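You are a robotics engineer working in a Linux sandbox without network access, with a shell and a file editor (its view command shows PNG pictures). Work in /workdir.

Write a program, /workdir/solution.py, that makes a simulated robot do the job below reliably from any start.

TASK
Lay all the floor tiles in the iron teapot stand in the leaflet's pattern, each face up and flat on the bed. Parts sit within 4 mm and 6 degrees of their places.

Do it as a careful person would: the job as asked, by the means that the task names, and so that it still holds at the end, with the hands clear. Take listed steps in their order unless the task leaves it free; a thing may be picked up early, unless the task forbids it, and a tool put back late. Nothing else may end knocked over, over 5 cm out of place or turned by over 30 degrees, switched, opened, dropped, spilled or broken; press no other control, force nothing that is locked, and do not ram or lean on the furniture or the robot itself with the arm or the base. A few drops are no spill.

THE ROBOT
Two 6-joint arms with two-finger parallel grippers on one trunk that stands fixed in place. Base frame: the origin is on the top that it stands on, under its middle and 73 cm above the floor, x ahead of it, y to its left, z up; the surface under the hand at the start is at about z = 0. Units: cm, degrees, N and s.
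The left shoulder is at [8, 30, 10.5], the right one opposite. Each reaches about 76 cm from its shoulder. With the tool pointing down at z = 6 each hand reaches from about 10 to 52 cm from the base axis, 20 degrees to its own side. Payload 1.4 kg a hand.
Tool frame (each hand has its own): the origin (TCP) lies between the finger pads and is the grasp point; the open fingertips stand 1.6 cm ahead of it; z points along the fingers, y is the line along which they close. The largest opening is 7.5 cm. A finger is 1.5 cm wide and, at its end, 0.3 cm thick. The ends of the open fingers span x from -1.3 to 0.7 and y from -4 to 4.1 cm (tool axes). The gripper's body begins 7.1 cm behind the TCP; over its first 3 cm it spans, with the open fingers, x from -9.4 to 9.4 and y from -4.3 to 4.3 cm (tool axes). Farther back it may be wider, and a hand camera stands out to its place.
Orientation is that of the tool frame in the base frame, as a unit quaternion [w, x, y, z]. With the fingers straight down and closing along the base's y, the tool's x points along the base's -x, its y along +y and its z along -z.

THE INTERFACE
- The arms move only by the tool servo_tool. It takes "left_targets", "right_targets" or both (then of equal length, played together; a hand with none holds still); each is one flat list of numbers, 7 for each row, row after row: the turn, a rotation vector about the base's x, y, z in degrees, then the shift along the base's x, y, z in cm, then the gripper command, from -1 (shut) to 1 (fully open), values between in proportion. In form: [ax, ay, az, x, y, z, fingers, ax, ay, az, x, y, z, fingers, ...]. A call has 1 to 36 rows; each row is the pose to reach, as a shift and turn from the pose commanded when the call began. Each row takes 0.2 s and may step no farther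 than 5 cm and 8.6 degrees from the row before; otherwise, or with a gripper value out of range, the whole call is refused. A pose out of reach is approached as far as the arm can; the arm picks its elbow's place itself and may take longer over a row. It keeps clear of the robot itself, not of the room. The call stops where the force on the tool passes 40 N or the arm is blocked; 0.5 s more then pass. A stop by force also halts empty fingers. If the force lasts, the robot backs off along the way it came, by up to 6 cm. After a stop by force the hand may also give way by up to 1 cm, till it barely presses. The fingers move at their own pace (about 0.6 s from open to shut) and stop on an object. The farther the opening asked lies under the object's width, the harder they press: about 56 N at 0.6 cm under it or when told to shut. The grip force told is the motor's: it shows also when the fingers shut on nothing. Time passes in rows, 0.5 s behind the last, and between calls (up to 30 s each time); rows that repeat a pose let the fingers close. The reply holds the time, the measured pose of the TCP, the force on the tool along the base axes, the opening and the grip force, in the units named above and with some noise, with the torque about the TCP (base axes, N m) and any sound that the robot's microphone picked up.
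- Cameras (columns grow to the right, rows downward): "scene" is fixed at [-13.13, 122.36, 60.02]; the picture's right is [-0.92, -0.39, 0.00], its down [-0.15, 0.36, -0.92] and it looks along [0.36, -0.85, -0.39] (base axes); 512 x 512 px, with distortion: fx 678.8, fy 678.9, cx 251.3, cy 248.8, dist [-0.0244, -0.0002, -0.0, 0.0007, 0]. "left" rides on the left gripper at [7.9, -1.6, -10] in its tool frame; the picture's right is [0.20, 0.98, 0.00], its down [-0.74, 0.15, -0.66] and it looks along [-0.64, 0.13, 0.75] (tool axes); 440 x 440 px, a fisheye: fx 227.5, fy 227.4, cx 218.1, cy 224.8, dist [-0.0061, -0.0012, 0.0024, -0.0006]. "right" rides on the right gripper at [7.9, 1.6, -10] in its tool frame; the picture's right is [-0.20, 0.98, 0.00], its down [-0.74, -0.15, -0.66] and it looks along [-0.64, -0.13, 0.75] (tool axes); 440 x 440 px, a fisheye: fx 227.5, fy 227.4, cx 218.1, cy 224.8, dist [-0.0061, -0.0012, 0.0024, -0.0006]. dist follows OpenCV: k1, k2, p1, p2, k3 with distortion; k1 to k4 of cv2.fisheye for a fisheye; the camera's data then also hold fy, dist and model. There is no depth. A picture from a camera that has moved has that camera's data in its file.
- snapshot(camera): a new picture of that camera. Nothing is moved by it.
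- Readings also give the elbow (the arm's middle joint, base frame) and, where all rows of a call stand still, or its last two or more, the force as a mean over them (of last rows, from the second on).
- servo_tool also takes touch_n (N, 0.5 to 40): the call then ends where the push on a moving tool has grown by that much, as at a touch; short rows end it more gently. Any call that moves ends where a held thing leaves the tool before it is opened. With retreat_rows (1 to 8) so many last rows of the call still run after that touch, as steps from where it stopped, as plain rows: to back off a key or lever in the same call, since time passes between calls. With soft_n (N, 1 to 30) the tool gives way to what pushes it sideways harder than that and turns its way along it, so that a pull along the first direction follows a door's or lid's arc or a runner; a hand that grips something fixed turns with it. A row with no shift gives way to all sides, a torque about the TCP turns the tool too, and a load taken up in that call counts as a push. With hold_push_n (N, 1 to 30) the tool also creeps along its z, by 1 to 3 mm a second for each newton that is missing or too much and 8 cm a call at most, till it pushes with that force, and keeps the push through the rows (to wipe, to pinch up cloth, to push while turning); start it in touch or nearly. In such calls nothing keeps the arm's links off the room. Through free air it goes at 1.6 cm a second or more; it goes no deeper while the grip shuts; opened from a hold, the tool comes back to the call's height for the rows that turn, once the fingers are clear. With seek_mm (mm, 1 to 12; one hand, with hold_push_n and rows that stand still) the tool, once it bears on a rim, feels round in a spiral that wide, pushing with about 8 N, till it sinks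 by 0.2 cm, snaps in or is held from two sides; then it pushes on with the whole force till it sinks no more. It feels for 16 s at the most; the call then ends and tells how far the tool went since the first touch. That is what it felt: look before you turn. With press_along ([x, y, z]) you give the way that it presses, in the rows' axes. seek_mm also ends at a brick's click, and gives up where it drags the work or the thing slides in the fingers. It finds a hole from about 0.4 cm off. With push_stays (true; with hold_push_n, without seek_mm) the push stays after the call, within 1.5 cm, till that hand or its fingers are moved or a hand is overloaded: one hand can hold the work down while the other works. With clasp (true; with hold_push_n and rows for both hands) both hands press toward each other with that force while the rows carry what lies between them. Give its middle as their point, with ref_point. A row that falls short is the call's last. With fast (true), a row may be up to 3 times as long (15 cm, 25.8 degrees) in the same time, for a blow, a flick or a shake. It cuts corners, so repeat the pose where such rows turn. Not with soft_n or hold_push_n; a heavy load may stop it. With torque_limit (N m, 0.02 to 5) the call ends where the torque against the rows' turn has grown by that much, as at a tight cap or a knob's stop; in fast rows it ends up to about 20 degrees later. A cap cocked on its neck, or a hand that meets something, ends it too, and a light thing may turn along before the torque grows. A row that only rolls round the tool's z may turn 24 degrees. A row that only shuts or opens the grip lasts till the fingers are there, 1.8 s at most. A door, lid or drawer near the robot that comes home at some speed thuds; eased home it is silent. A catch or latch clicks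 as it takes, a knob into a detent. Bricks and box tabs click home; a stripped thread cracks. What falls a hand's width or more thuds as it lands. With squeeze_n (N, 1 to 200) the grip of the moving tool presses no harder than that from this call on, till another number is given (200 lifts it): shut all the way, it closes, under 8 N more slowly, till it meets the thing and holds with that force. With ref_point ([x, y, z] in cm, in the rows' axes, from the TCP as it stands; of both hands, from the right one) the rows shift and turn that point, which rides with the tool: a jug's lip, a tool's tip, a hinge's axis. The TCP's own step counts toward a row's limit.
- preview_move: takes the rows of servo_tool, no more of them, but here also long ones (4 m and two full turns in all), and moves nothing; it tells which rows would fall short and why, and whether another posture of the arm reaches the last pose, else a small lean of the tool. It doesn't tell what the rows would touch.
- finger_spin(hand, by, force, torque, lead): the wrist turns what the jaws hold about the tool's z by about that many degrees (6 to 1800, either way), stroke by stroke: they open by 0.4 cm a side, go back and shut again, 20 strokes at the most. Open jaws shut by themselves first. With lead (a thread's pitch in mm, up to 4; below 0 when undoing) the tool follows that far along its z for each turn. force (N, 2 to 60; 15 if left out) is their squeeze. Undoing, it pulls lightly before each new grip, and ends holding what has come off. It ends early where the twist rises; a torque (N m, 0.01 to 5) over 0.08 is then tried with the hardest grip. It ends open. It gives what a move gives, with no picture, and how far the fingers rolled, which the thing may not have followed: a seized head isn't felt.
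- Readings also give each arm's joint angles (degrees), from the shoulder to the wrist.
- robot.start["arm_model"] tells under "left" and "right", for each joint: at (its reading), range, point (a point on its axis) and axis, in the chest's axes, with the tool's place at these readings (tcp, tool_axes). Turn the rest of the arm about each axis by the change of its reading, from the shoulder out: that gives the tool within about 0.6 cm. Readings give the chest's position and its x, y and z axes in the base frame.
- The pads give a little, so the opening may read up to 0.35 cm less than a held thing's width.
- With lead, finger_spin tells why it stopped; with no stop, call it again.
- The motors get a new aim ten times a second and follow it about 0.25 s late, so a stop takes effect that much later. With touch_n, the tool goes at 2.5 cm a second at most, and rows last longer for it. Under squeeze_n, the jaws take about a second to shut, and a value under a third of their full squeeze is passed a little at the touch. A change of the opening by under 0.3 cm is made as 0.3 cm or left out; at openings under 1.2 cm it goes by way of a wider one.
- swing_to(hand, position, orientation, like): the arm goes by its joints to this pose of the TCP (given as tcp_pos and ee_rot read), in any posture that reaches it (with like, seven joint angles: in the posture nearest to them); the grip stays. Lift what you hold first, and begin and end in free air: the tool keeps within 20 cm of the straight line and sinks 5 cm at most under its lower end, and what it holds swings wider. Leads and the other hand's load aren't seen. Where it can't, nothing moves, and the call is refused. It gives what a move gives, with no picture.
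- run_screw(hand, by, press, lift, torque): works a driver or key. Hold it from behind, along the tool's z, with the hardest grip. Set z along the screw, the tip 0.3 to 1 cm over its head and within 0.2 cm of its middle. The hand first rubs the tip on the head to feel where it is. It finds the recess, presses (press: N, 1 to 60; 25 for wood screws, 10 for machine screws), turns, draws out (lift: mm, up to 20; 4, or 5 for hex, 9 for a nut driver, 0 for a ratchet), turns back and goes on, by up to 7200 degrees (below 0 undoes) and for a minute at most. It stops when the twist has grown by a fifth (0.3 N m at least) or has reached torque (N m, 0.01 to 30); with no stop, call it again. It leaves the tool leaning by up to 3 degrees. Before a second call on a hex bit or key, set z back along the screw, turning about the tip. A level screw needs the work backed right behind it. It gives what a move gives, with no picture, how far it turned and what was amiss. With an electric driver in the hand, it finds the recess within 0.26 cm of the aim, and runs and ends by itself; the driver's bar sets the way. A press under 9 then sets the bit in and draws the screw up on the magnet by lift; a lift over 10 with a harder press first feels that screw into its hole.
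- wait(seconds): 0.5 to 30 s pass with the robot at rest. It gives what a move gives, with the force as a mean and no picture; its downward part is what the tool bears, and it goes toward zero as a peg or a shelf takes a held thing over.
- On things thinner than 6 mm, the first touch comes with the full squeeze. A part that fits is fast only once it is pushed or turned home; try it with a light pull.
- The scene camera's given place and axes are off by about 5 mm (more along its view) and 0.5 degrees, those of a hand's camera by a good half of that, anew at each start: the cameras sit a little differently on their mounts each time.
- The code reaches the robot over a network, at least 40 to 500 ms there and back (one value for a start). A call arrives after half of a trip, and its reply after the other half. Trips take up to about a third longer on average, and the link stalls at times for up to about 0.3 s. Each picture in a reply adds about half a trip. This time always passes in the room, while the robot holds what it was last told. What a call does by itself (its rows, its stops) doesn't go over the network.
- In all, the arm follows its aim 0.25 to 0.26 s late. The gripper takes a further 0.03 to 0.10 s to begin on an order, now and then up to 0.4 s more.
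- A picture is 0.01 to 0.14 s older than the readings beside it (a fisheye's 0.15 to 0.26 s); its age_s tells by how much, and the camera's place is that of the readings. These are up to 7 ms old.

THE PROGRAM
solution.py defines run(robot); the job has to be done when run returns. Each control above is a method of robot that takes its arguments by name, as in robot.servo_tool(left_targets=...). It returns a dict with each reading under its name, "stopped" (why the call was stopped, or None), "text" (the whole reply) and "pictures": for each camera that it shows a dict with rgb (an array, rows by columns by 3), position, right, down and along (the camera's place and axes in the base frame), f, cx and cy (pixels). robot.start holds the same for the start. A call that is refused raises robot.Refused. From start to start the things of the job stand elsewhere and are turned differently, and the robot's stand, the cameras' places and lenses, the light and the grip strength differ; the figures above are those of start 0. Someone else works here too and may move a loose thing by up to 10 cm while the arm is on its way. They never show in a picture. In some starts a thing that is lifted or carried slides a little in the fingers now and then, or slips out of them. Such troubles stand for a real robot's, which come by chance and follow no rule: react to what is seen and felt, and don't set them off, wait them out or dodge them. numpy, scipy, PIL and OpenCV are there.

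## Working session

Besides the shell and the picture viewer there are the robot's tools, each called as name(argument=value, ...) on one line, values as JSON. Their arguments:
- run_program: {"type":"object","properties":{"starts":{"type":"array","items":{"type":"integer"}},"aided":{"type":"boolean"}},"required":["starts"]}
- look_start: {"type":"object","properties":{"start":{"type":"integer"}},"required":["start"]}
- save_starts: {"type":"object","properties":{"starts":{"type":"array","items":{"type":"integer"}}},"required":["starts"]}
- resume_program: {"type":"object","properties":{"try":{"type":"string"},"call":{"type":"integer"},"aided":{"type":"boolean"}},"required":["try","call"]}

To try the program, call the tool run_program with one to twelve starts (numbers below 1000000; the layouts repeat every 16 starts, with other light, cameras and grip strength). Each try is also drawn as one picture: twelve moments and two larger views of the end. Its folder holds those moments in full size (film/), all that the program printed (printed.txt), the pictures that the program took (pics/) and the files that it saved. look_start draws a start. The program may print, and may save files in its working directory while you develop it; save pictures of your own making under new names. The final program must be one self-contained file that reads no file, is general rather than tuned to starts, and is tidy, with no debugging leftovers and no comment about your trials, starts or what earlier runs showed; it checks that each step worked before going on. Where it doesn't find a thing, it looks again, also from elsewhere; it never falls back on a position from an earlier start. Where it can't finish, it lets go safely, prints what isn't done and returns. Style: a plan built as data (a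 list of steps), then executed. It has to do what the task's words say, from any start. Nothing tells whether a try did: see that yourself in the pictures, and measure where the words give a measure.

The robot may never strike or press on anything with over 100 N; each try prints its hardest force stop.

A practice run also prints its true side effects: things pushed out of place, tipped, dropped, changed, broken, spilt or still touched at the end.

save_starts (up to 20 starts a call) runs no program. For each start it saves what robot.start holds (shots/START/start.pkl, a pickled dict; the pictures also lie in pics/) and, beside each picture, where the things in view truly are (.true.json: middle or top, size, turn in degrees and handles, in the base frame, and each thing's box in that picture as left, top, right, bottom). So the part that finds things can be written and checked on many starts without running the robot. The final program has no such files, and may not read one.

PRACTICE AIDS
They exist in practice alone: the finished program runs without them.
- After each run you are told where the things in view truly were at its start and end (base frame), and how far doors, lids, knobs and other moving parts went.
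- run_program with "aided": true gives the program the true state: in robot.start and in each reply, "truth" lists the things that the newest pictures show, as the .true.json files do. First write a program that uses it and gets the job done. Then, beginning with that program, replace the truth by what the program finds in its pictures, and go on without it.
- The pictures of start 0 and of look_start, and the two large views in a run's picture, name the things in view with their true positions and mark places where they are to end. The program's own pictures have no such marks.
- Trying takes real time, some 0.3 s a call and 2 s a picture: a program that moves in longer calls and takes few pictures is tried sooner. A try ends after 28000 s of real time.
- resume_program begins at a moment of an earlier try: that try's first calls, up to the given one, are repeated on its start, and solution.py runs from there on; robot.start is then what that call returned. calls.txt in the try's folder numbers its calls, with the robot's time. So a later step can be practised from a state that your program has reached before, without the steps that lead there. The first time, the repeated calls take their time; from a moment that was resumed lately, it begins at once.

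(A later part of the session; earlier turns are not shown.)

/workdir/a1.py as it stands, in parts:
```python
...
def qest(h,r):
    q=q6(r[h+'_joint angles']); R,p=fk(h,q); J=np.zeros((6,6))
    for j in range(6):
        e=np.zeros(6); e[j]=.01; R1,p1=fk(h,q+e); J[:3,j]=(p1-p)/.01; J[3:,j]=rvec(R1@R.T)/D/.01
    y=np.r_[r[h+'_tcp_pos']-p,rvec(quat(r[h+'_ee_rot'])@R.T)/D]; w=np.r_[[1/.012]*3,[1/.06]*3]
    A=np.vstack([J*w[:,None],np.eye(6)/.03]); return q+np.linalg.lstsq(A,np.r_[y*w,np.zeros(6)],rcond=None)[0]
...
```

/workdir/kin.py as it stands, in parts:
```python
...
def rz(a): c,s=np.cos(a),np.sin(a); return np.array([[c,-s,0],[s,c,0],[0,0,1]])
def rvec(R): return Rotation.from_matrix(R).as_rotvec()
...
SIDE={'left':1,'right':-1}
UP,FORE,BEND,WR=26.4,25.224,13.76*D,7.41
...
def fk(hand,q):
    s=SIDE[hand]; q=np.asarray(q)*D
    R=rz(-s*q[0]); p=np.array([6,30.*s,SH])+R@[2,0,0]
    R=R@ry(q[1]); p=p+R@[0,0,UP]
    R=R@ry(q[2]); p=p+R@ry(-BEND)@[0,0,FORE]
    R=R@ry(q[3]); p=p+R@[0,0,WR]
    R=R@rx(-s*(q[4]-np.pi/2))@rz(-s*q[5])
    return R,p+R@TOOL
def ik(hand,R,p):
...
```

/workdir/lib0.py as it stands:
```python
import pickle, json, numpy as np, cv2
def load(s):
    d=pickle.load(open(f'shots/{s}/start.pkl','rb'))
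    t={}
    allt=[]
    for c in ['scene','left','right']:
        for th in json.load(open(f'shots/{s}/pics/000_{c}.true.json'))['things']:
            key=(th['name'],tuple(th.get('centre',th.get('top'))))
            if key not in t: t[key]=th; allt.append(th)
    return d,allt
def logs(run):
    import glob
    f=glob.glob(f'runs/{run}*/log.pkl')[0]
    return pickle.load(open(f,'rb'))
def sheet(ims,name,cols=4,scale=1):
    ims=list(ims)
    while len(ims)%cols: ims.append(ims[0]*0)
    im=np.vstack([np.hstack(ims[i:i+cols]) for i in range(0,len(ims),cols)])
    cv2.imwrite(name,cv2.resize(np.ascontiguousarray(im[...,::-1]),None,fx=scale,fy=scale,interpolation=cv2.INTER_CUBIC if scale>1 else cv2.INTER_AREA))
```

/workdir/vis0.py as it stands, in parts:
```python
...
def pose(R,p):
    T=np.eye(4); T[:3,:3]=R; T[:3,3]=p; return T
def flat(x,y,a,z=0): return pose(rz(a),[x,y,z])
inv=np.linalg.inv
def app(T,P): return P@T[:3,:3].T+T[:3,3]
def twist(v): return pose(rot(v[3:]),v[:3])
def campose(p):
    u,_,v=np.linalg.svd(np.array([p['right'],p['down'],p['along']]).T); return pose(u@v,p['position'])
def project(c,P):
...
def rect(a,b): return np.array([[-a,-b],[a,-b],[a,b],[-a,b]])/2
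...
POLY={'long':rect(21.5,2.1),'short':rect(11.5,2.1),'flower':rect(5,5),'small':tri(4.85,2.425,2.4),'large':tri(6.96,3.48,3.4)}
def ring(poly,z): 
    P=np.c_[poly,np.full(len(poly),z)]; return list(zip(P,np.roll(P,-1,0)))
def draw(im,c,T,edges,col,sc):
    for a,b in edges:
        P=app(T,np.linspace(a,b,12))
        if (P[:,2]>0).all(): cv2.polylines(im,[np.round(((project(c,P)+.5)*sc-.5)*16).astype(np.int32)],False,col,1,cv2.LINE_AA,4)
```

run_program(starts=[15], aided=true)

```text
start 15: the program ran to its end; ended at 23 s after 18 calls; force stops 0; side effects: none; picture: runs/006_start15/film.png
truly, at the start (base frame, cm): iron teapot stand middle [32.5, 5.0, 1.1], turned -90.0 degrees; long border tile middle [44.8, 10.3, 0.6], turned -82.0 degrees; long border tile middle [11.0, 0.7, 0.6], turned -112.0 degrees; short border tile middle [37.0, 32.3, 0.6], turned 105.0 degrees; short border tile middle [28.0, -15.2, 0.6], turned -11.0 degrees; small triangle tile middle [12.7, 16.5, 0.6], turned 76.0 degrees; small triangle tile middle [25.2, 26.2, 0.6], turned -126.0 degrees; small triangle tile middle [20.8, -4.4, 0.6], turned -132.0 degrees; small triangle tile middle [21.5, 11.7, 0.6], turned -20.0 degrees; large triangle tile middle [55.0, 25.4, 0.6], turned -147.0 degrees; large triangle tile middle [13.0, 45.9, 0.6], turned -92.0 degrees; large triangle tile middle [40.7, -25.5, 0.6], turned -37.0 degrees; large triangle tile middle [13.7, -18.3, 0.6], turned 34.0 degrees; flower tile middle [43.8, 47.7, 0.6], turned -8.0 degrees; flower tile middle [25.3, -22.9, 0.6], turned -138.0 degrees; flower tile middle [55.1, 35.6, 0.6], turned 125.0 degrees
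truly, at the end (base frame, cm): iron teapot stand middle [32.5, 5.0, 1.1], turned -90.0 degrees; long border tile middle [44.8, 10.3, 0.6], turned -82.0 degrees; long border tile middle [11.0, 0.7, 0.6], turned -112.0 degrees; short border tile middle [37.0, 32.3, 0.6], turned 105.0 degrees; short border tile middle [28.0, -15.2, 0.6], turned -11.0 degrees; small triangle tile middle [12.7, 16.5, 0.6], turned 76.0 degrees; small triangle tile middle [25.2, 26.2, 0.6], turned -126.0 degrees; small triangle tile middle [20.8, -4.4, 0.6], turned -132.0 degrees; small triangle tile middle [21.5, 11.7, 0.6], turned -20.0 degrees; large triangle tile middle [55.0, 25.4, 0.6], turned -147.0 degrees; large triangle tile middle [13.0, 45.9, 0.6], turned -92.0 degrees; large triangle tile middle [40.7, -25.5, 0.6], turned -37.0 degrees; large triangle tile middle [13.7, -18.3, 0.6], turned 34.0 degrees; flower tile middle [43.8, 47.7, 0.6], turned -8.0 degrees; flower tile middle [25.3, -22.9, 0.6], turned -138.0 degrees; flower tile middle [55.1, 35.6, 0.6], turned 125.0 degrees
```

```bash
cd /workdir; python3 -c "
from lib0 import *
L=logs('006')
ims=[r['pictures']['right']['rgb'][::-1,::-1][110:330,110:330] for n,k,r,c in L if n=='snapshot' and k['camera']=='right']
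ims+=[r['pictures']['left']['rgb'][::-1,::-1][60:280,110:330] for n,k,r,c in L if n=='snapshot' and k['camera']=='left'][1:2]
ims=[((i/255)**.6*255).astype('uint8') for i in ims]
sheet(ims,'v/a.png',3,2.5)
"
```

```text
(no output)
```

View /workdir/v/a.png

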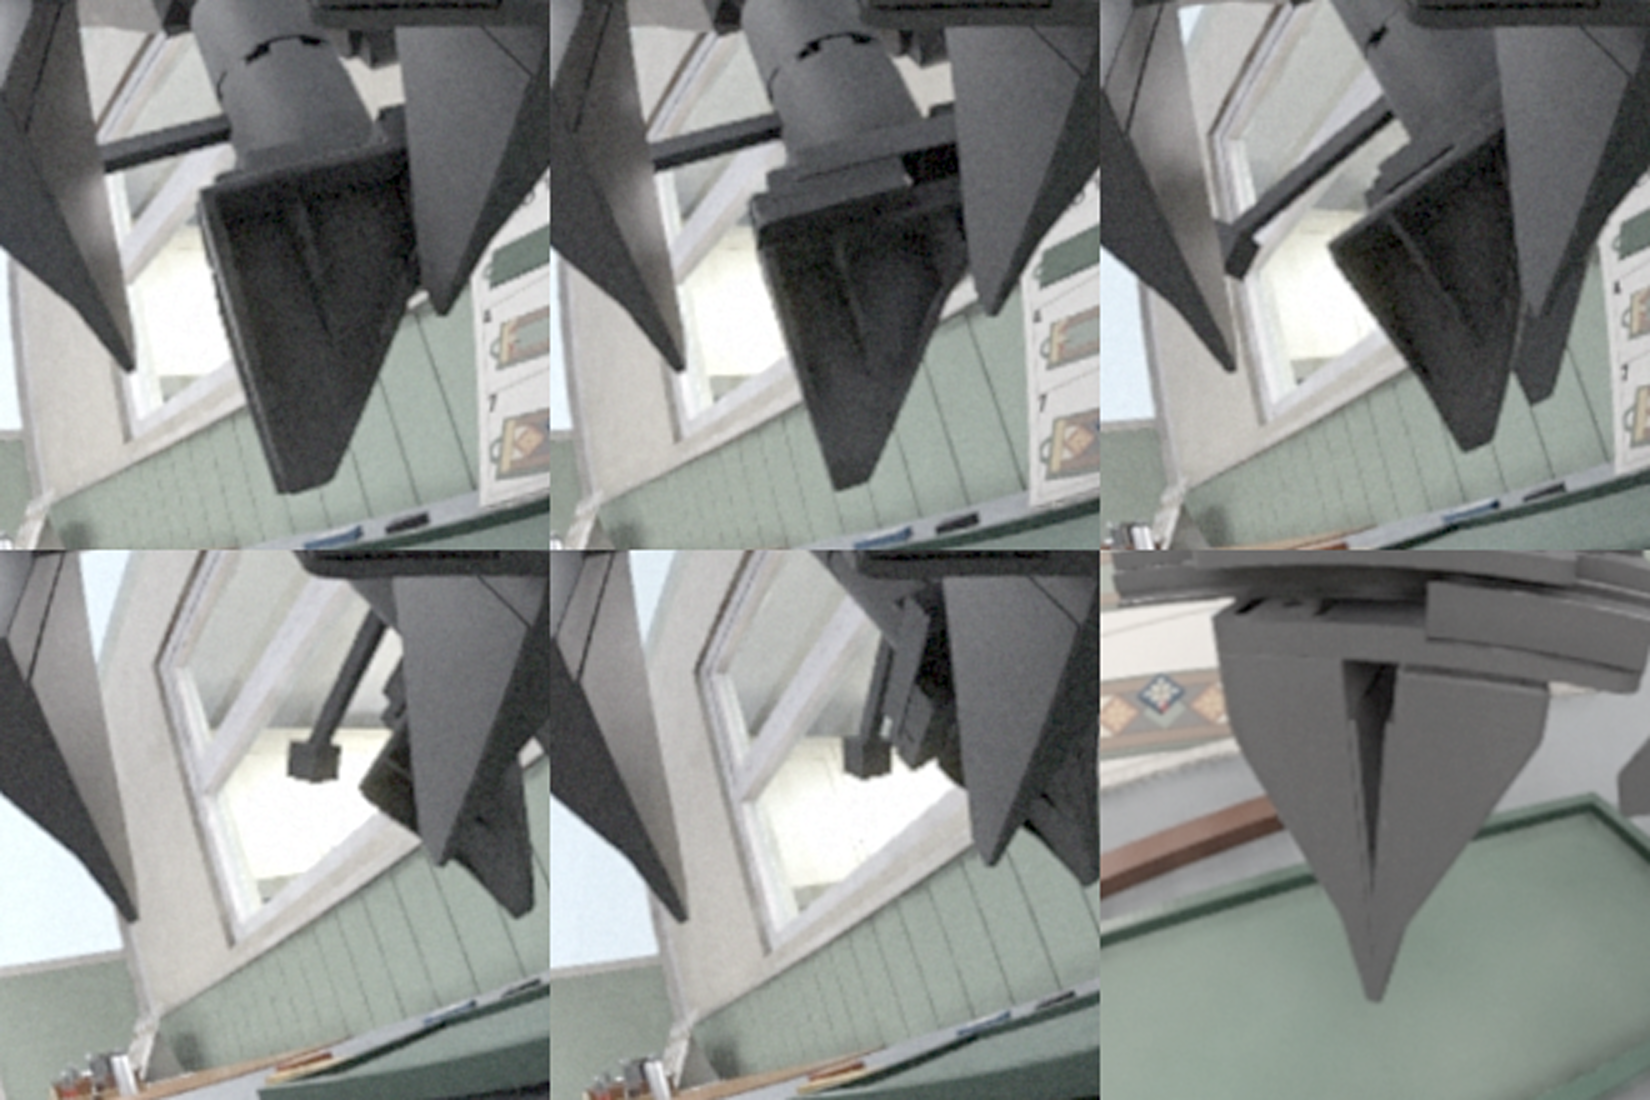

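```bash
cd /workdir; cat > vis1.py <<'E'
from vis0 import *
from scipy.spatial import ConvexHull
np.set_printoptions(precision=3,suppress=True,linewidth=200)
def planes_of(V):
    return np.unique(ConvexHull(V).equations.round(5),axis=0)
def prism(poly,z0,z1): return np.vstack([np.c_[poly,np.full(len(poly),z)] for z in (z0,z1)])
UPV=np.array([0,0,1.])
def sides(poly):
    for a,b in zip(poly,np.roll(poly,-1,0)):
        t=(b-a)/np.linalg.norm(b-a); yield a,b,np.array([t[1],-t[0],0])
class Shape:
    def __init__(s,edges,solids):
        P,T,N1,N2,K,I=[],[],[],[],[],[]
        for i,(a,b,n1,n2,kind,n) in enumerate(edges):
            a,b=np.array(a,float),np.array(b,float); L=np.linalg.norm(b-a); m=min(.25/L,.3)
            for t in np.linspace(m,1-m,n):
                P.append(a+(b-a)*t); T.append((b-a)/L); N1.append(n1); N2.append(n2); K.append(kind); I.append(i)
        s.P,s.T,s.N1,s.N2,s.K,s.I=map(np.array,(P,T,N1,N2,K,I)); s._solids=solids; s._pl=None
    @property
    def solids(s):
        if s._pl is None: s._pl=[planes_of(V) for V in s._solids]
        return s._pl
def tile(poly,h=1.2,nom=None):
    E=[]; nom=poly if nom is None else nom
    for (a,b,n),(a0,b0,_) in zip(sides(poly),sides(nom)):
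        m=int(np.linalg.norm(b0-a0)/.3)
        E+=[([*a,h],[*b,h],UPV,n,0,m),([*a,0],[*b,0],n,n,1,m)]
    return Shape(E,[prism(poly,0,h)])
def stand(ol=27.7,ow=13.3,il=26.1,iw=11.7,top=2.1,bed=1.3,under=.8):
    E=[];S=[prism(rect(ol,ow),under,bed)]
    for (a,b,n),(c,d,_),m in zip(sides(rect(ol,ow)),sides(rect(il,iw)),[60,30,60,30]):
        E+=[([*a,top],[*b,top],UPV,n,0,m),([*a,under],[*b,under],n,n,1,m),([*c,top],[*d,top],UPV,-n,2,m),([*c,bed],[*d,bed],-n,-n,3,m)]
        S.append(prism(np.array([a,b,d,c]),under,top))
    return Shape(E,S)
def hidden(planes,eye,P,grow=0.,end=.997):
    a=planes[:,:3]@eye+planes[:,3]-grow; d=(P-eye)@planes[:,:3].T
    t=-a/np.where(abs(d)<1e-9,1e-9,d)
    return np.maximum(np.where(d<0,t,0).max(1),0)<np.minimum(np.where(d>=0,t,9).min(1),end)
def profiles(img,u,n,R,step=.5):
    s=np.arange(-R-1,R+1.01,step); t=np.c_[-n[:,1],n[:,0]]; acc=0
    for k in (-1,0,1):
        m=((u+k*t)[:,None]+s[None,:,None]*n[:,None]).astype(np.float32)
        acc=acc+cv2.remap(img,m[...,0],m[...,1],cv2.INTER_CUBIC,borderMode=cv2.BORDER_REPLICATE)
    return s,acc/3
def visible(c,C,bodies,mask):
    out=[]
    for bi,(sh,T) in enumerate(bodies):
        eye=app(inv(T),C[:3,3]); v=eye-sh.P; v/=np.linalg.norm(v,axis=1)[:,None]
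        f1,f2=(v*sh.N1).sum(1),(v*sh.N2).sum(1); ok=(f1>0.02)|(f2>0.02)
        W=app(T,sh.P); Pc=app(inv(C),W); u=project(c,Pc); ui=np.round(u).astype(int).clip(0,len(mask)-1)
        ok&=mask[ui[:,1],ui[:,0]]&(Pc[:,2]>0)
        idx=np.flatnonzero(ok)
        for bj,(s2,T2) in enumerate(bodies):
            if len(idx) and (bj!=bi or len(s2.solids)>1):
                for pl in s2.solids:
                    idx=idx[~hidden(pl,app(inv(T2),C[:3,3]),app(inv(T2),W[idx]),-.01 if bj==bi else .1)]
        t=project(c,app(inv(C)@T,sh.P[idx]+.01*sh.T[idx]))-u[idx]; t/=np.linalg.norm(t,axis=1)[:,None]
        out.append((np.full(len(idx),bi),idx,W[idx],u[idx],np.c_[t[:,1],-t[:,0]],sh.K[idx],sh.I[idx]+100*bi))
    return [np.concatenate(x) for x in zip(*out)]
def jac(c,C,W,n):
    Pc=app(inv(C),W); u=project(c,Pc)
    return np.array([((project(c,app(inv(twist(e*1e-4)),Pc))-u)*n).sum(1)/1e-4 for e in np.eye(6)]).T
def strength(img,u,n,R):
    s,p=profiles(img,u,n,R); g=np.linalg.norm(p[:,2:]-p[:,:-2],axis=2)/1.73; return s[1:-1],g
def peaks(s,g,sig):
    m=g[:,1:-1]; sc=np.where((m>=g[:,:-2])&(m>g[:,2:]),m/(m+6),0)*np.exp(-.5*(s[1:-1]/sig)**2)
    i=sc.argmax(1)+1; r=np.arange(len(g)); a,b,c=g[r,i-1],g[r,i],g[r,i+1]
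    return s[i]+.25*(a-c)/np.minimum(a-2*b+c,-1e-6)*(sc.max(1)>0),b*(sc.max(1)>0)
def crowded(u,n,I,dist=2.5):
    d=u[None]-u[:,None]; dn=abs((d*n[:,None]).sum(2)); dt=abs(d[...,0]*n[:,None,1]-d[...,1]*n[:,None,0])
    return ((dn<dist)&(dt<4)&(I[None]!=I[:,None])&(abs(n@n.T)>.9)).any(1)
def anneal(s,g,J,Sig,rng):
    g=g/(g+6); mu=np.zeros(len(Sig)); r=np.arange(len(g)); Si=inv(Sig); Cv=Sig
    for sm in [6,5,4,3,3,2,2,1.5,1,1,.7,.5]:
        G=ndimage.gaussian_filter1d(g,sm*2,axis=1); X=rng.multivariate_normal(mu,Cv,1500)
        sc=G[r,np.clip(np.round((X@J.T-s[0])*2).astype(int),0,len(s)-1)].sum(1)-.3*((X@Si)*X).sum(1)
        B=X[np.argsort(-sc)[:100]]; Cv=(B-mu).T@(B-mu)/100*1.2; mu=B.mean(0)
    return mu
def fitcam(c,C,bodies,mask,coarse=True):
    img=c['rgb'].astype(np.float32); rng=np.random.default_rng(0)
    for R,k in [(30,1),(12,.4)] if coarse else []:
        b,idx,W,u,n,K,I=visible(c,C,bodies,mask); sel=rng.permutation(len(u))[:500]
        s,g=strength(img,u[sel],n[sel],R)
        C=C@twist(anneal(s,g,jac(c,C,W[sel],n[sel]),np.diag([.7**2]*3+[.04**2]*3)*k*k,rng))
    for sig in [2,1.5,1.2,1.2]:
        V=visible(c,C,bodies,mask); ok=~crowded(V[3],V[4],V[6]); b,idx,W,u,n,K,I=[v[ok] for v in V]
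        off,mag=peaks(*strength(img,u,n,4),sig); J=jac(c,C,W,n); w0=(mag>2)*mag/(mag+6)*np.where(K==1,.2,1); x=np.zeros(6)
        for it in range(8):
            w=w0/(1+((off-J@x)/(.4*sig))**2)**2; x=np.linalg.solve((J.T*w)@J+np.diag([.1]*3+[10]*3),(J.T*w)@off)
        C=C@twist(x)
    return C,dict(b=b,idx=idx,m=u+off[:,None]*n,n=n,K=K,I=I,w=w0,res=off-J@x,cov=inv((J.T*w)@J+1e-6*np.eye(6))*.09)
E
cat > a4.py <<'E'
from lib0 import *; from vis1 import *; from a1 import qest
out=[]
for run,st in [('004_start15',15),('004_start0',0)]:
    L=logs(run); _,tr=load(st); tr=[t for t in tr if 'leaf' not in t['name']]
    kinds=[t['name'].split()[0] for t in tr]
    bodies=[(stand() if k=='iron' else tile(POLY[k]),flat(*t['centre'][:2],t['yaw']*D)) for k,t in zip(kinds,tr)]
    for h in SIDE:
        S=[(r['pictures'][h],L[i-1][2],c[h]) for i,(n,k,r,c) in enumerate(L) if n=='snapshot' and k['camera']==h]
        masks=[]
        for g in range(3):
            A=np.array([s[0]['rgb'].mean(2) for s in S[g::3]]); mx=np.sort(A,0)[-2]
            m=cv2.erode(cv2.morphologyEx((mx>np.median(mx[400:,180:260])*1.45).astype('uint8'),cv2.MORPH_OPEN,np.ones((5,5))),np.ones((9,9)))>0; m[:3]=m[-3:]=0; m[:,:3]=m[:,-3:]=0; masks.append(m)
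        for i,(c,r,cmd) in enumerate(S):
            C,o=fitcam(c,campose(c),bodies,masks[i%3])
            q=(o['w']*(abs(o['res'])<.7)).sum()/o['w'].sum()
            out.append(dict(st=st,h=h,c=c,r=r,C=C,o=o,q=qest(h,r),qc=ik(h,*cmd),mask=masks[i%3],good=q,kinds=kinds,poses=[[*t['centre'][:2],t['yaw']*D] for t in tr]))
        print(st,h,np.array([o['good'] for o in out[-30:]]).round(2))
pickle.dump(out,open('fit1.pkl','wb'))
E
time python3 a4.py
```

```text
15 left [0.9  0.86 0.87 0.83 0.87 0.8  0.82 0.79 0.78 0.87 0.93 0.83 0.78 0.79 0.83 0.91 0.82 0.91 0.79 0.89 0.85 0.81 0.86 0.88 0.81 0.78 0.79 0.86 0.82 0.9 ]
15 right [0.86 0.84 0.82 0.87 0.76 0.91 0.89 0.88 0.81 0.9  0.81 0.86 0.82 0.86 0.84 0.9  0.89 0.86 0.9  0.81 0.81 0.85 0.87 0.89 0.93 0.91 0.86 0.88 0.82 0.83]
0 left [0.93 0.89 0.89 0.85 0.89 0.76 0.87 0.84 0.81 0.89 0.93 0.89 0.82 0.85 0.91 0.92 0.82 0.88 0.86 0.93 0.89 0.87 0.87 0.88 0.86 0.91 0.84 0.87 0.86 0.82]
0 right [0.92 0.81 0.78 0.84 0.78 0.9  0.86 0.89 0.82 0.9  0.83 0.86 0.81 0.8  0.83 0.9  0.85 0.82 0.93 0.82 0.81 0.83 0.85 0.92 0.93 0.86 0.85 0.91 0.8  0.84]
real	0m43.834s
user	1m25.483s
sys	0m1.217s
```

```bash
cd /workdir; cat > a5.py <<'E'
from lib0 import *; from vis1 import *
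import sys
F=pickle.load(open('fit1.pkl','rb'))
names='ol ow il iw top bed under  LL LW SL SW FL sw lw h  f cx cy'.split()
x0=np.array([27.7,13.3,26.1,11.7,2.1,1.3,.8,21.5,2.1,11.5,2.1,5,4.85,6.96,1.2,0,0,0.])
def shapes(x):
    return {'iron':stand(*x[:7]),'long':tile(rect(*x[7:9]),x[14],POLY['long']),'short':tile(rect(*x[9:11]),x[14],POLY['short']),'flower':tile(rect(x[11],x[11]),x[14],POLY['flower']),'small':tile(tri(x[12],x[12]/2,2.4),x[14],POLY['small']),'large':tile(tri(x[13],x[13]/2,3.4),x[14],POLY['large'])}
def cam(c,x): return {**c,'f':c['f']+x[15],'fy':c['fy']+x[15],'cx':c['cx']+x[16],'cy':c['cy']+x[17]}
print(names)
for st in [15,0]:
  for h in SIDE:
    G=[f for f in F if f['st']==st and f['h']==h]; kinds=G[0]['kinds']; P0=np.array(G[0]['poses']); P=P0.copy(); x=x0.copy(); nx=len(x); nb=len(P); N=nx+3*nb+6*len(G)
    for it in range(6):
        SH_=shapes(x); dS=[shapes(x+e*1e-4) for e in np.eye(nx)]
        H=np.zeros((N,N)); g=np.zeros(N); RS=[]
        for k,f in enumerate(G):
            c=cam(f['c'],x); bodies=[(SH_[kk],flat(*p)) for kk,p in zip(kinds,P)]
            C,o=fitcam(c,f['C'],bodies,f['mask'],False); f['C']=C; f['o']=o
            def pts(S,P): return np.vstack([app(flat(*P[b]),S[kinds[b]].P[o['idx'][o['b']==b]]) for b in range(nb)])
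            def pr(W,c=c): return (project(c,app(inv(C),W))*o['n']).sum(1)
            W=pts(SH_,P); u=pr(W); r=(o['m']*o['n']).sum(1)-u
            J=np.zeros((len(u),nx+3*nb+6))
            for j in range(nx): J[:,j]=(pr(pts(dS[j],P),cam(f['c'],x+np.eye(nx)[j]*1e-4))-u)/1e-4
            for j in range(3): J[np.arange(len(u)),nx+3*o['b']+j]=(pr(pts(SH_,P+np.eye(3)[j]*1e-4))-u)/1e-4
            J[:,-6:]=jac(c,C,W,o['n']); w=o['w']/(1+(r/.6)**2)**2
            ix=np.r_[:nx+3*nb,nx+3*nb+6*k:nx+3*nb+6*k+6]; H[np.ix_(ix,ix)]+=(J.T*w)@J; g[ix]+=(J.T*w)@r; RS.append(r[o['K']!=1])
        pw=np.r_[np.full(nx,1.),np.tile([1/.03**2,1/.03**2,1/.005**2],nb),np.full(6*len(G),.01)]; pw[15:18]=1e4 if len(sys.argv)>1 else .1
        d=np.linalg.solve(H+np.diag(pw),g+pw*np.r_[x0-x,(P0-P).ravel(),np.zeros(6*len(G))])
        x=x+d[:nx]; P=P+d[nx:nx+3*nb].reshape(-1,3)
        for k,f in enumerate(G): f['C']=f['C']@twist(d[nx+3*nb+6*k:][:6])
    print(st,h,x,np.median(abs(np.concatenate(RS))).round(3))
    for kk in ['small','large']: print('  ',kk,np.mean([(rz(-p[2])@np.r_[(p-p0)[:2],0])[:2] for p,p0,k in zip(P,P0,kinds) if k==kk],0),end='')
    print()
pickle.dump(F,open('fit2.pkl','wb'))
E
export OMP_NUM_THREADS=1 OPENBLAS_NUM_THREADS=1; time python3 a5.py; python3 a5.py fix
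```

```text
['ol', 'ow', 'il', 'iw', 'top', 'bed', 'under', 'LL', 'LW', 'SL', 'SW', 'FL', 'sw', 'lw', 'h', 'f', 'cx', 'cy']
15 left [27.646 13.244 26.112 11.733  1.912  1.284  0.821 21.458  2.079 11.513  2.119  4.987  4.881  6.862  1.03   0.052  0.348 -0.098] 0.104
   small [ 0.007 -0.007]   large [ 0.011 -0.002]
15 right [27.664 13.256 26.162 11.741  1.922  1.279  0.789 21.457  2.074 11.494  2.092  4.968  4.899  6.889  1.047  0.203  0.371 -0.095] 0.105
   small [0.004 0.   ]   large [ 0.013 -0.006]
0 left [27.619 13.25  26.094 11.711  1.939  1.305  0.86  21.482  2.075 11.519  2.11   4.963  4.918  6.913  1.045  0.002  0.371  0.01 ] 0.093
   small [-0.011  0.002]   large [0.006 0.013]
0 right [27.647 13.253 26.141 11.721  1.92   1.289  0.823 21.481  2.074 11.541  2.1    4.965  4.966  6.907  1.035  0.15   0.287  0.324] 0.099
   small [-0.008 -0.003]   large [0.008 0.006]
['ol', 'ow', 'il', 'iw', 'top', 'bed', 'under', 'LL', 'LW', 'SL', 'SW', 'FL', 'sw', 'lw', 'h', 'f', 'cx', 'cy']
15 left [27.645 13.243 26.111 11.733  1.913  1.285  0.821 21.458  2.079 11.513  2.119  4.986  4.882  6.861  1.03   0.     0.    -0.   ] 0.104
   small [ 0.008 -0.007]   large [ 0.012 -0.003]
15 right [27.662 13.251 26.16  11.736  1.92   1.276  0.788 21.455  2.075 11.492  2.092  4.968  4.898  6.889  1.046  0.001  0.    -0.   ] 0.104
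   small [0.004 0.   ]   large [ 0.012 -0.008]
0 left [27.62  13.25  26.094 11.711  1.94   1.305  0.86  21.483  2.074 11.52   2.109  4.963  4.919  6.913  1.045 -0.     0.     0.   ] 0.093
   small [-0.011  0.003]   large [0.006 0.013]
0 right [27.64  13.248 26.132 11.715  1.913  1.283  0.819 21.474  2.073 11.544  2.102  4.964  4.964  6.91   1.034  0.     0.     0.001] 0.1
   small [-0.007 -0.004]   large [0.01  0.006]
real	2m43.209s
user	2m34.850s
sys	0m8.314s
```

```bash
cd /workdir; cat > a6.py <<'E'
from lib0 import *; from vis1 import *
from scipy.optimize import least_squares
np.set_printoptions(precision=2)
F=pickle.load(open('fit2.pkl','rb'))
def feats(f):
    q=f['q']*D; a2=q[1]; a3=q[1]+q[2]-BEND; a4=q[1]+q[2]+q[3]; R,_=fk(f['h'],f['q']); sg=np.sign(f['qc']-f['q'])
    return {'off':[(j,1) for j in range(6)],
     'flex':[(1,np.sin(a2)),(1,np.sin(a3)),(2,np.sin(a3)),(3,np.sin(a4)),(4,np.cos(q[4]))],
     'gain':[(j,q[j]-[.6,.3,1.6,1.2,1.57,0][j]) for j in range(6)],
     'lash':[(j,sg[j]) for j in range(6)],
     'glash':[(3,np.tanh(np.sin(a4)*30)),(4,np.tanh(np.cos(q[4])*30)),(5,np.tanh(R[2,1]*30))],
     'harm':[(j,fn(q[j])) for j in range(6) for fn in (np.sin,np.cos)],
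     'h2':[(j,fn(2*q[j])) for j in [5] for fn in (np.sin,np.cos)]}
def fit(G,use,show=False):
    h=G[0]['h']; M=[inv(pose(*fk(h,f['q'])))@campose(f['c']) for f in G]; M0=pose(Rotation.from_matrix([m[:3,:3] for m in M]).mean().as_matrix(),np.mean([m[:3,3] for m in M],0))
    A=[]
    for f in G:
        ft=[x for u in use if u!='base' for x in feats(f)[u]]; a=np.zeros((6,len(ft)))
        for i,(j,v) in enumerate(ft): a[j,i]=v
        A.append(a)
    def errs(x):
        E=[]
        for f,a in zip(G,A):
            T=twist(x[6:12]*[1,1,1,D,D,D])@pose(*fk(h,f['q']+a@x[12:])); Tt=flat(0,0,0,.13)@f['C']@inv(M0@twist(x[:6]*[1,1,1,D,D,D]))
            E.append(np.r_[Tt[:3,3]-T[:3,3],rvec(Tt[:3,:3]@T[:3,:3].T)/D])
        return np.array(E)
    n=12+A[0].shape[1]; pr=np.r_[[.25]*3,[.3]*3,[1 if 'base' in use else .001]*6,[3]*(n-12)]
    r=least_squares(lambda x:np.r_[(errs(x)/([.05]*3+[.15]*3)).ravel(),x/pr],np.zeros(n))
    print(use,errs(r.x).std(0),*([r.x] if show else []))
    return r.x,errs(r.x),M0
if __name__=='__main__':
  for st in [15,0]:
    for h in SIDE:
        G=[f for f in F if f['st']==st and f['h']==h]; print(st,h,'vision sd',np.sqrt(np.median([np.diag(f['o']['cov']) for f in G],0))/[.1,.1,.1,D,D,D])
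        fit(G,['off'],1); fit(G,['off','base']); fit(G,['off','flex']); fit(G,['off','lash']); fit(G,['off','flex','lash'],1); fit(G,['off','flex','lash','glash']);fit(G,['off','flex','lash','gain']); fit(G,['off','flex','lash','glash','harm','base'])
E
python3 a6.py
```

```text
15 left vision sd [0.08 0.08 0.05 0.02 0.02 0.01]
['off'] [0.11 0.27 0.25 0.38 0.28 0.21] [ 0.06  0.15  0.06 -0.07  0.03 -0.02 -0.   -0.    0.    0.   -0.    0.    2.09 -2.1   4.03 -5.28  2.55  1.81]
['off', 'base'] [0.06 0.07 0.04 0.11 0.16 0.21]
['off', 'flex'] [0.11 0.28 0.1  0.41 0.37 0.21]
['off', 'lash'] [0.11 0.28 0.18 0.38 0.36 0.18]
['off', 'flex', 'lash'] [0.11 0.28 0.1  0.4  0.36 0.19] [ 0.06  0.01  0.28  0.04  0.04 -0.01 -0.   -0.    0.    0.   -0.    0.    2.1  -6.05  5.13 -4.84  2.56  1.84  1.77  3.12 -1.34  0.27  0.29  0.03 -0.02 -0.04 -0.07 -0.03 -0.11]
['off', 'flex', 'lash', 'glash'] [0.11 0.27 0.1  0.41 0.35 0.16]
['off', 'flex', 'lash', 'gain'] [0.15 0.22 0.1  0.37 0.36 0.28]
['off', 'flex', 'lash', 'glash', 'harm', 'base'] [0.03 0.04 0.02 0.06 0.08 0.12]
15 right vision sd [0.07 0.08 0.05 0.02 0.02 0.01]
['off'] [0.1  0.06 0.1  0.16 0.2  0.23] [ 0.02  0.27 -0.31 -0.42  0.21  0.2  -0.   -0.   -0.    0.   -0.   -0.   -0.83 -0.69  1.97 -1.57 -1.64  2.74]
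['off', 'base'] [0.06 0.06 0.04 0.16 0.18 0.23]
['off', 'flex'] [0.09 0.05 0.05 0.12 0.15 0.23]
['off', 'lash'] [0.08 0.05 0.09 0.12 0.15 0.11]
['off', 'flex', 'lash'] [0.08 0.05 0.05 0.1  0.13 0.12] [ 0.01  0.01 -0.03 -0.47  0.23  0.24 -0.   -0.   -0.    0.   -0.   -0.   -0.87 -0.45  0.89 -0.84 -1.65  2.74  0.83 -0.72  0.46  1.15  0.9  -0.08 -0.04 -0.06 -0.08 -0.05 -0.21]
['off', 'flex', 'lash', 'glash'] [0.08 0.05 0.05 0.11 0.13 0.11]
['off', 'flex', 'lash', 'gain'] [0.06 0.05 0.05 0.11 0.12 0.13]
['off', 'flex', 'lash', 'glash', 'harm', 'base'] [0.04 0.04 0.02 0.06 0.07 0.1 ]
0 left vision sd [0.1  0.1  0.06 0.02 0.02 0.01]
['off'] [0.15 0.34 0.18 0.27 0.26 0.3 ] [-0.06  0.52 -0.47  0.22 -0.    0.04  0.    0.   -0.   -0.    0.   -0.   -1.75  1.77 -1.23  2.46 -1.16  0.32]
['off', 'base'] [0.07 0.08 0.05 0.16 0.19 0.28]
['off', 'flex'] [0.09 0.31 0.14 0.34 0.26 0.3 ]
['off', 'lash'] [0.17 0.27 0.15 0.28 0.28 0.22]
['off', 'flex', 'lash'] [0.13 0.26 0.13 0.29 0.29 0.2 ] [-0.05  0.39 -0.34  0.05 -0.06 -0.01  0.    0.   -0.   -0.    0.   -0.   -1.68  2.1  -6.53  2.97 -1.06  0.32 -0.73  0.06  4.82  1.72 -0.56 -0.22 -0.06  0.02 -0.07 -0.2  -0.2 ]
['off', 'flex', 'lash', 'glash'] [0.12 0.26 0.13 0.29 0.26 0.2 ]
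['off', 'flex', 'lash', 'gain'] [0.14 0.23 0.13 0.27 0.28 0.31]
['off', 'flex', 'lash', 'glash', 'harm', 'base'] [0.03 0.03 0.02 0.1  0.07 0.1 ]
0 right vision sd [0.09 0.09 0.06 0.02 0.02 0.01]
['off'] [0.1  0.09 0.11 0.36 0.18 0.29] [ 0.02  0.25 -0.52 -0.11 -0.01 -0.01 -0.    0.   -0.   -0.   -0.   -0.    1.54 -0.5   1.41 -2.22  2.36 -0.49]
['off', 'base'] [0.07 0.07 0.05 0.2  0.17 0.27]
['off', 'flex'] [0.1  0.08 0.09 0.29 0.2  0.29]
['off', 'lash'] [0.11 0.09 0.1  0.32 0.16 0.18]
['off', 'flex', 'lash'] [0.1  0.08 0.09 0.28 0.18 0.18] [ 0.01 -0.   -0.24 -0.14  0.    0.01 -0.    0.    0.   -0.   -0.   -0.    1.57  0.17  1.34 -1.5   2.36 -0.44  0.68 -1.09 -0.57  1.3   0.46 -0.06 -0.01 -0.01 -0.04 -0.06 -0.2 ]
['off', 'flex', 'lash', 'glash'] [0.1  0.08 0.09 0.28 0.18 0.18]
['off', 'flex', 'lash', 'gain'] [0.1  0.08 0.09 0.27 0.18 0.18]
['off', 'flex', 'lash', 'glash', 'harm', 'base'] [0.03 0.03 0.02 0.07 0.09 0.1 ]
```

```bash
cd /workdir; cat > a7.py <<'E'
from a6 import *
for st in [15,0]:
    for h in SIDE:
        G=[f for f in F if f['st']==st and f['h']==h]; print(st,h)
        fit(G,['off','base','lash']); fit(G,['off','base','flex','lash'],1); fit(G,['off','base','flex','lash','glash'],0);fit(G,['off','base','flex','lash','glash','gain'],0)
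E
python3 a7.py
```

```text
15 left
['off', 'base', 'lash'] [0.04 0.05 0.03 0.08 0.13 0.14]
['off', 'base', 'flex', 'lash'] [0.04 0.04 0.02 0.06 0.08 0.14] [ 0.07 -0.24  0.54  0.09 -0.11 -0.13 -1.08 -0.28 -0.24 -0.11 -0.77  0.43  0.93 -1.18  0.8  -3.13  2.38  0.3   0.37  1.45 -0.92  0.77  0.11 -0.09 -0.02 -0.02 -0.06 -0.11 -0.1 ]
['off', 'base', 'flex', 'lash', 'glash'] [0.04 0.04 0.02 0.07 0.09 0.14]
['off', 'base', 'flex', 'lash', 'glash', 'gain'] [0.04 0.04 0.02 0.06 0.08 0.13]
15 right
['off', 'base', 'lash'] [0.04 0.05 0.03 0.11 0.12 0.11]
['off', 'base', 'flex', 'lash'] [0.04 0.05 0.02 0.07 0.08 0.11] [-0.   -0.02 -0.01 -0.48  0.17  0.19  0.09 -0.4   0.02 -0.02 -0.5  -0.05 -0.51 -0.08  0.51 -0.83 -2.    3.06  0.43  0.03  0.17  0.98  0.73 -0.1  -0.06 -0.04 -0.06 -0.05 -0.2 ]
['off', 'base', 'flex', 'lash', 'glash'] [0.04 0.04 0.02 0.07 0.07 0.11]
['off', 'base', 'flex', 'lash', 'glash', 'gain'] [0.04 0.04 0.02 0.06 0.07 0.11]
0 left
['off', 'base', 'lash'] [0.05 0.04 0.03 0.12 0.14 0.12]
['off', 'base', 'flex', 'lash'] [0.04 0.04 0.03 0.1  0.09 0.12] [-0.04  0.45 -0.38 -0.03  0.06  0.05  1.24  0.58 -0.47  0.42 -0.64 -0.5  -0.75 -0.54  1.38  2.57 -1.98  1.68  0.35  0.62 -0.67  1.16  0.5  -0.14 -0.05  0.01 -0.07 -0.13 -0.22]
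['off', 'base', 'flex', 'lash', 'glash'] [0.03 0.03 0.02 0.1  0.08 0.12]
['off', 'base', 'flex', 'lash', 'glash', 'gain'] [0.03 0.03 0.02 0.1  0.07 0.11]
0 right
['off', 'base', 'lash'] [0.05 0.05 0.03 0.13 0.12 0.12]
['off', 'base', 'flex', 'lash'] [0.03 0.04 0.02 0.08 0.09 0.12] [ 0.05  0.06 -0.36 -0.18  0.04 -0.01 -0.2   0.33 -0.22 -0.01 -1.18 -0.02  0.47  0.53  1.18 -1.6   1.55 -1.42  0.59 -0.32 -0.56  1.05  0.79 -0.12 -0.08 -0.03 -0.05 -0.09 -0.23]
['off', 'base', 'flex', 'lash', 'glash'] [0.03 0.04 0.02 0.07 0.09 0.11]
['off', 'base', 'flex', 'lash', 'glash', 'gain'] [0.03 0.04 0.02 0.07 0.08 0.11]
```

```bash
cd /workdir
cat > a8.py <<'E'
from a6 import *
S=[]
for st in [15,0]:
    for h in SIDE:
        G=[f for f in F if f['st']==st and f['h']==h]; x,_,M0=fit(G,['off','base','flex','lash'])
        for g in range(3):
            S.append(dict(id=(st,h),c={**G[0]['c'],'rgb':np.mean([f['c']['rgb'] for f in G[g::3]],0).astype('uint8')},M=M0,dM=x[:6]*[1,1,1,D,D,D],w=np.mean([f['r'][h+'_gripper_width'] for f in G[g::3]])))
            print([f['r'][h+'_gripper_width'] for f in G[g::3]])
pickle.dump(S,open('fing.pkl','wb'))
E
python3 a8.py | tail -3
cat > a9.py <<'E'
from lib0 import *; from vis1 import *
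S=pickle.load(open('fing.pkl','rb'))
LV=np.array([[1.6,-.7,.1,0,.2],[-.5,-1.5,.9,0,.6],[-4.5,-3,2.4,.2,2],[-7,-3,2.4,.2,2]])
def corners(l,w,s): return np.array([[x,s*(y+w/2),l[0]] for x,y in [(l[1],l[3]),(l[2],l[3]),(l[2],l[4]),(l[1],l[4])]])
def show(S,LV,extra=[]):
    ims=[]
    for s in S:
        im=cv2.resize(((s['c']['rgb']/255)**.6*255).astype('uint8'),None,fx=2,fy=2,interpolation=cv2.INTER_CUBIC); T=inv(s['M']@twist(s['dM']))
        for sg in (1,-1):
            K=[corners(l,s['w'],sg) for l in LV]
            draw(im,s['c'],T,[(a[i],b[i]) for a,b in zip(K,K[1:]) for i in range(4)]+[(a[i],a[i-1]) for a in K for i in range(4)]+extra,(255,255,0),2)
        ims.append(im[::-1,::-1][:560,40:840])
    sheet(ims,'v/a.png',2,1)
if __name__=='__main__': show([S[0],S[2],S[9],S[10]],LV,ring(rect(5,8.6)+[-2,0],-7.1))
E
python3 a9.py
```

```text
[7.49, 7.49, 7.49, 7.49, 7.49, 7.49, 7.42, 7.46, 7.49, 7.49]
[3.81, 3.78, 3.81, 3.78, 3.78, 3.71, 3.74, 3.74, 3.81, 3.78]
[0.0, 0.0, 0.0, 0.0, 0.0, 0.0, 0.0, 0.0, 0.0, 0.0]
```

View /workdir/v/a.png

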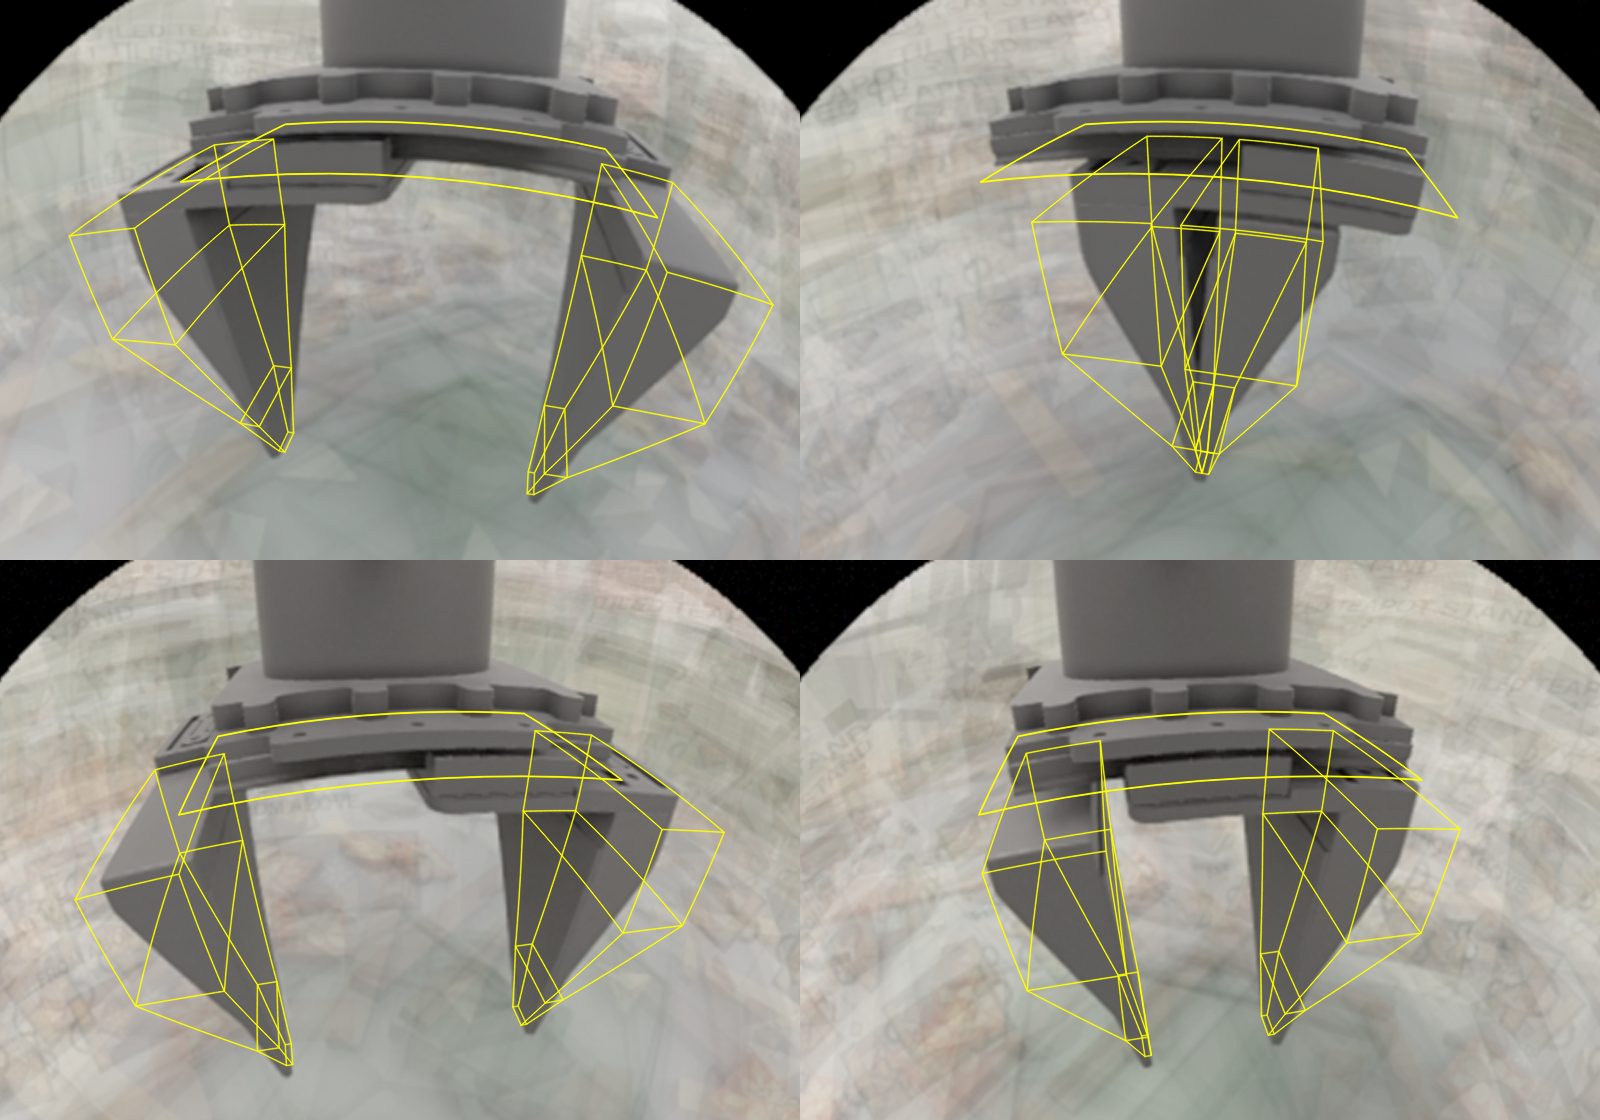

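save_starts(starts=[16,18,19,20,21,22,23,24,25,26,27,28,29,30,31,17,39,55,34,35])

```text
shots/16: start.pkl, pics/000_scene.true.json, pics/000_right.true.json, pics/000_left.true.json
shots/18: start.pkl, pics/000_scene.true.json, pics/000_right.true.json, pics/000_left.true.json
shots/19: start.pkl, pics/000_scene.true.json, pics/000_right.true.json, pics/000_left.true.json
shots/20: start.pkl, pics/000_scene.true.json, pics/000_right.true.json, pics/000_left.true.json
shots/21: start.pkl, pics/000_scene.true.json, pics/000_right.true.json, pics/000_left.true.json
shots/22: start.pkl, pics/000_scene.true.json, pics/000_right.true.json, pics/000_left.true.json
shots/23: start.pkl, pics/000_scene.true.json, pics/000_right.true.json, pics/000_left.true.json
shots/24: start.pkl, pics/000_scene.true.json, pics/000_right.true.json, pics/000_left.true.json
shots/25: start.pkl, pics/000_scene.true.json, pics/000_right.true.json, pics/000_left.true.json
shots/26: start.pkl, pics/000_scene.true.json, pics/000_right.true.json, pics/000_left.true.json
shots/27: start.pkl, pics/000_scene.true.json, pics/000_right.true.json, pics/000_left.true.json
shots/28: start.pkl, pics/000_scene.true.json, pics/000_right.true.json, pics/000_left.true.json
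shots/29: start.pkl, pics/000_scene.true.json, pics/000_right.true.json, pics/000_left.true.json
shots/30: start.pkl, pics/000_scene.true.json, pics/000_right.true.json, pics/000_left.true.json
shots/31: start.pkl, pics/000_scene.true.json, pics/000_right.true.json, pics/000_left.true.json
shots/17: start.pkl, pics/000_scene.true.json, pics/000_right.true.json, pics/000_left.true.json
shots/39: start.pkl, pics/000_scene.true.json, pics/000_right.true.json, pics/000_left.true.json
shots/55: start.pkl, pics/000_scene.true.json, pics/000_right.true.json, pics/000_left.true.json
shots/34: start.pkl, pics/000_scene.true.json, pics/000_right.true.json, pics/000_left.true.json
shots/35: start.pkl, pics/000_scene.true.json, pics/000_right.true.json, pics/000_left.true.json
```

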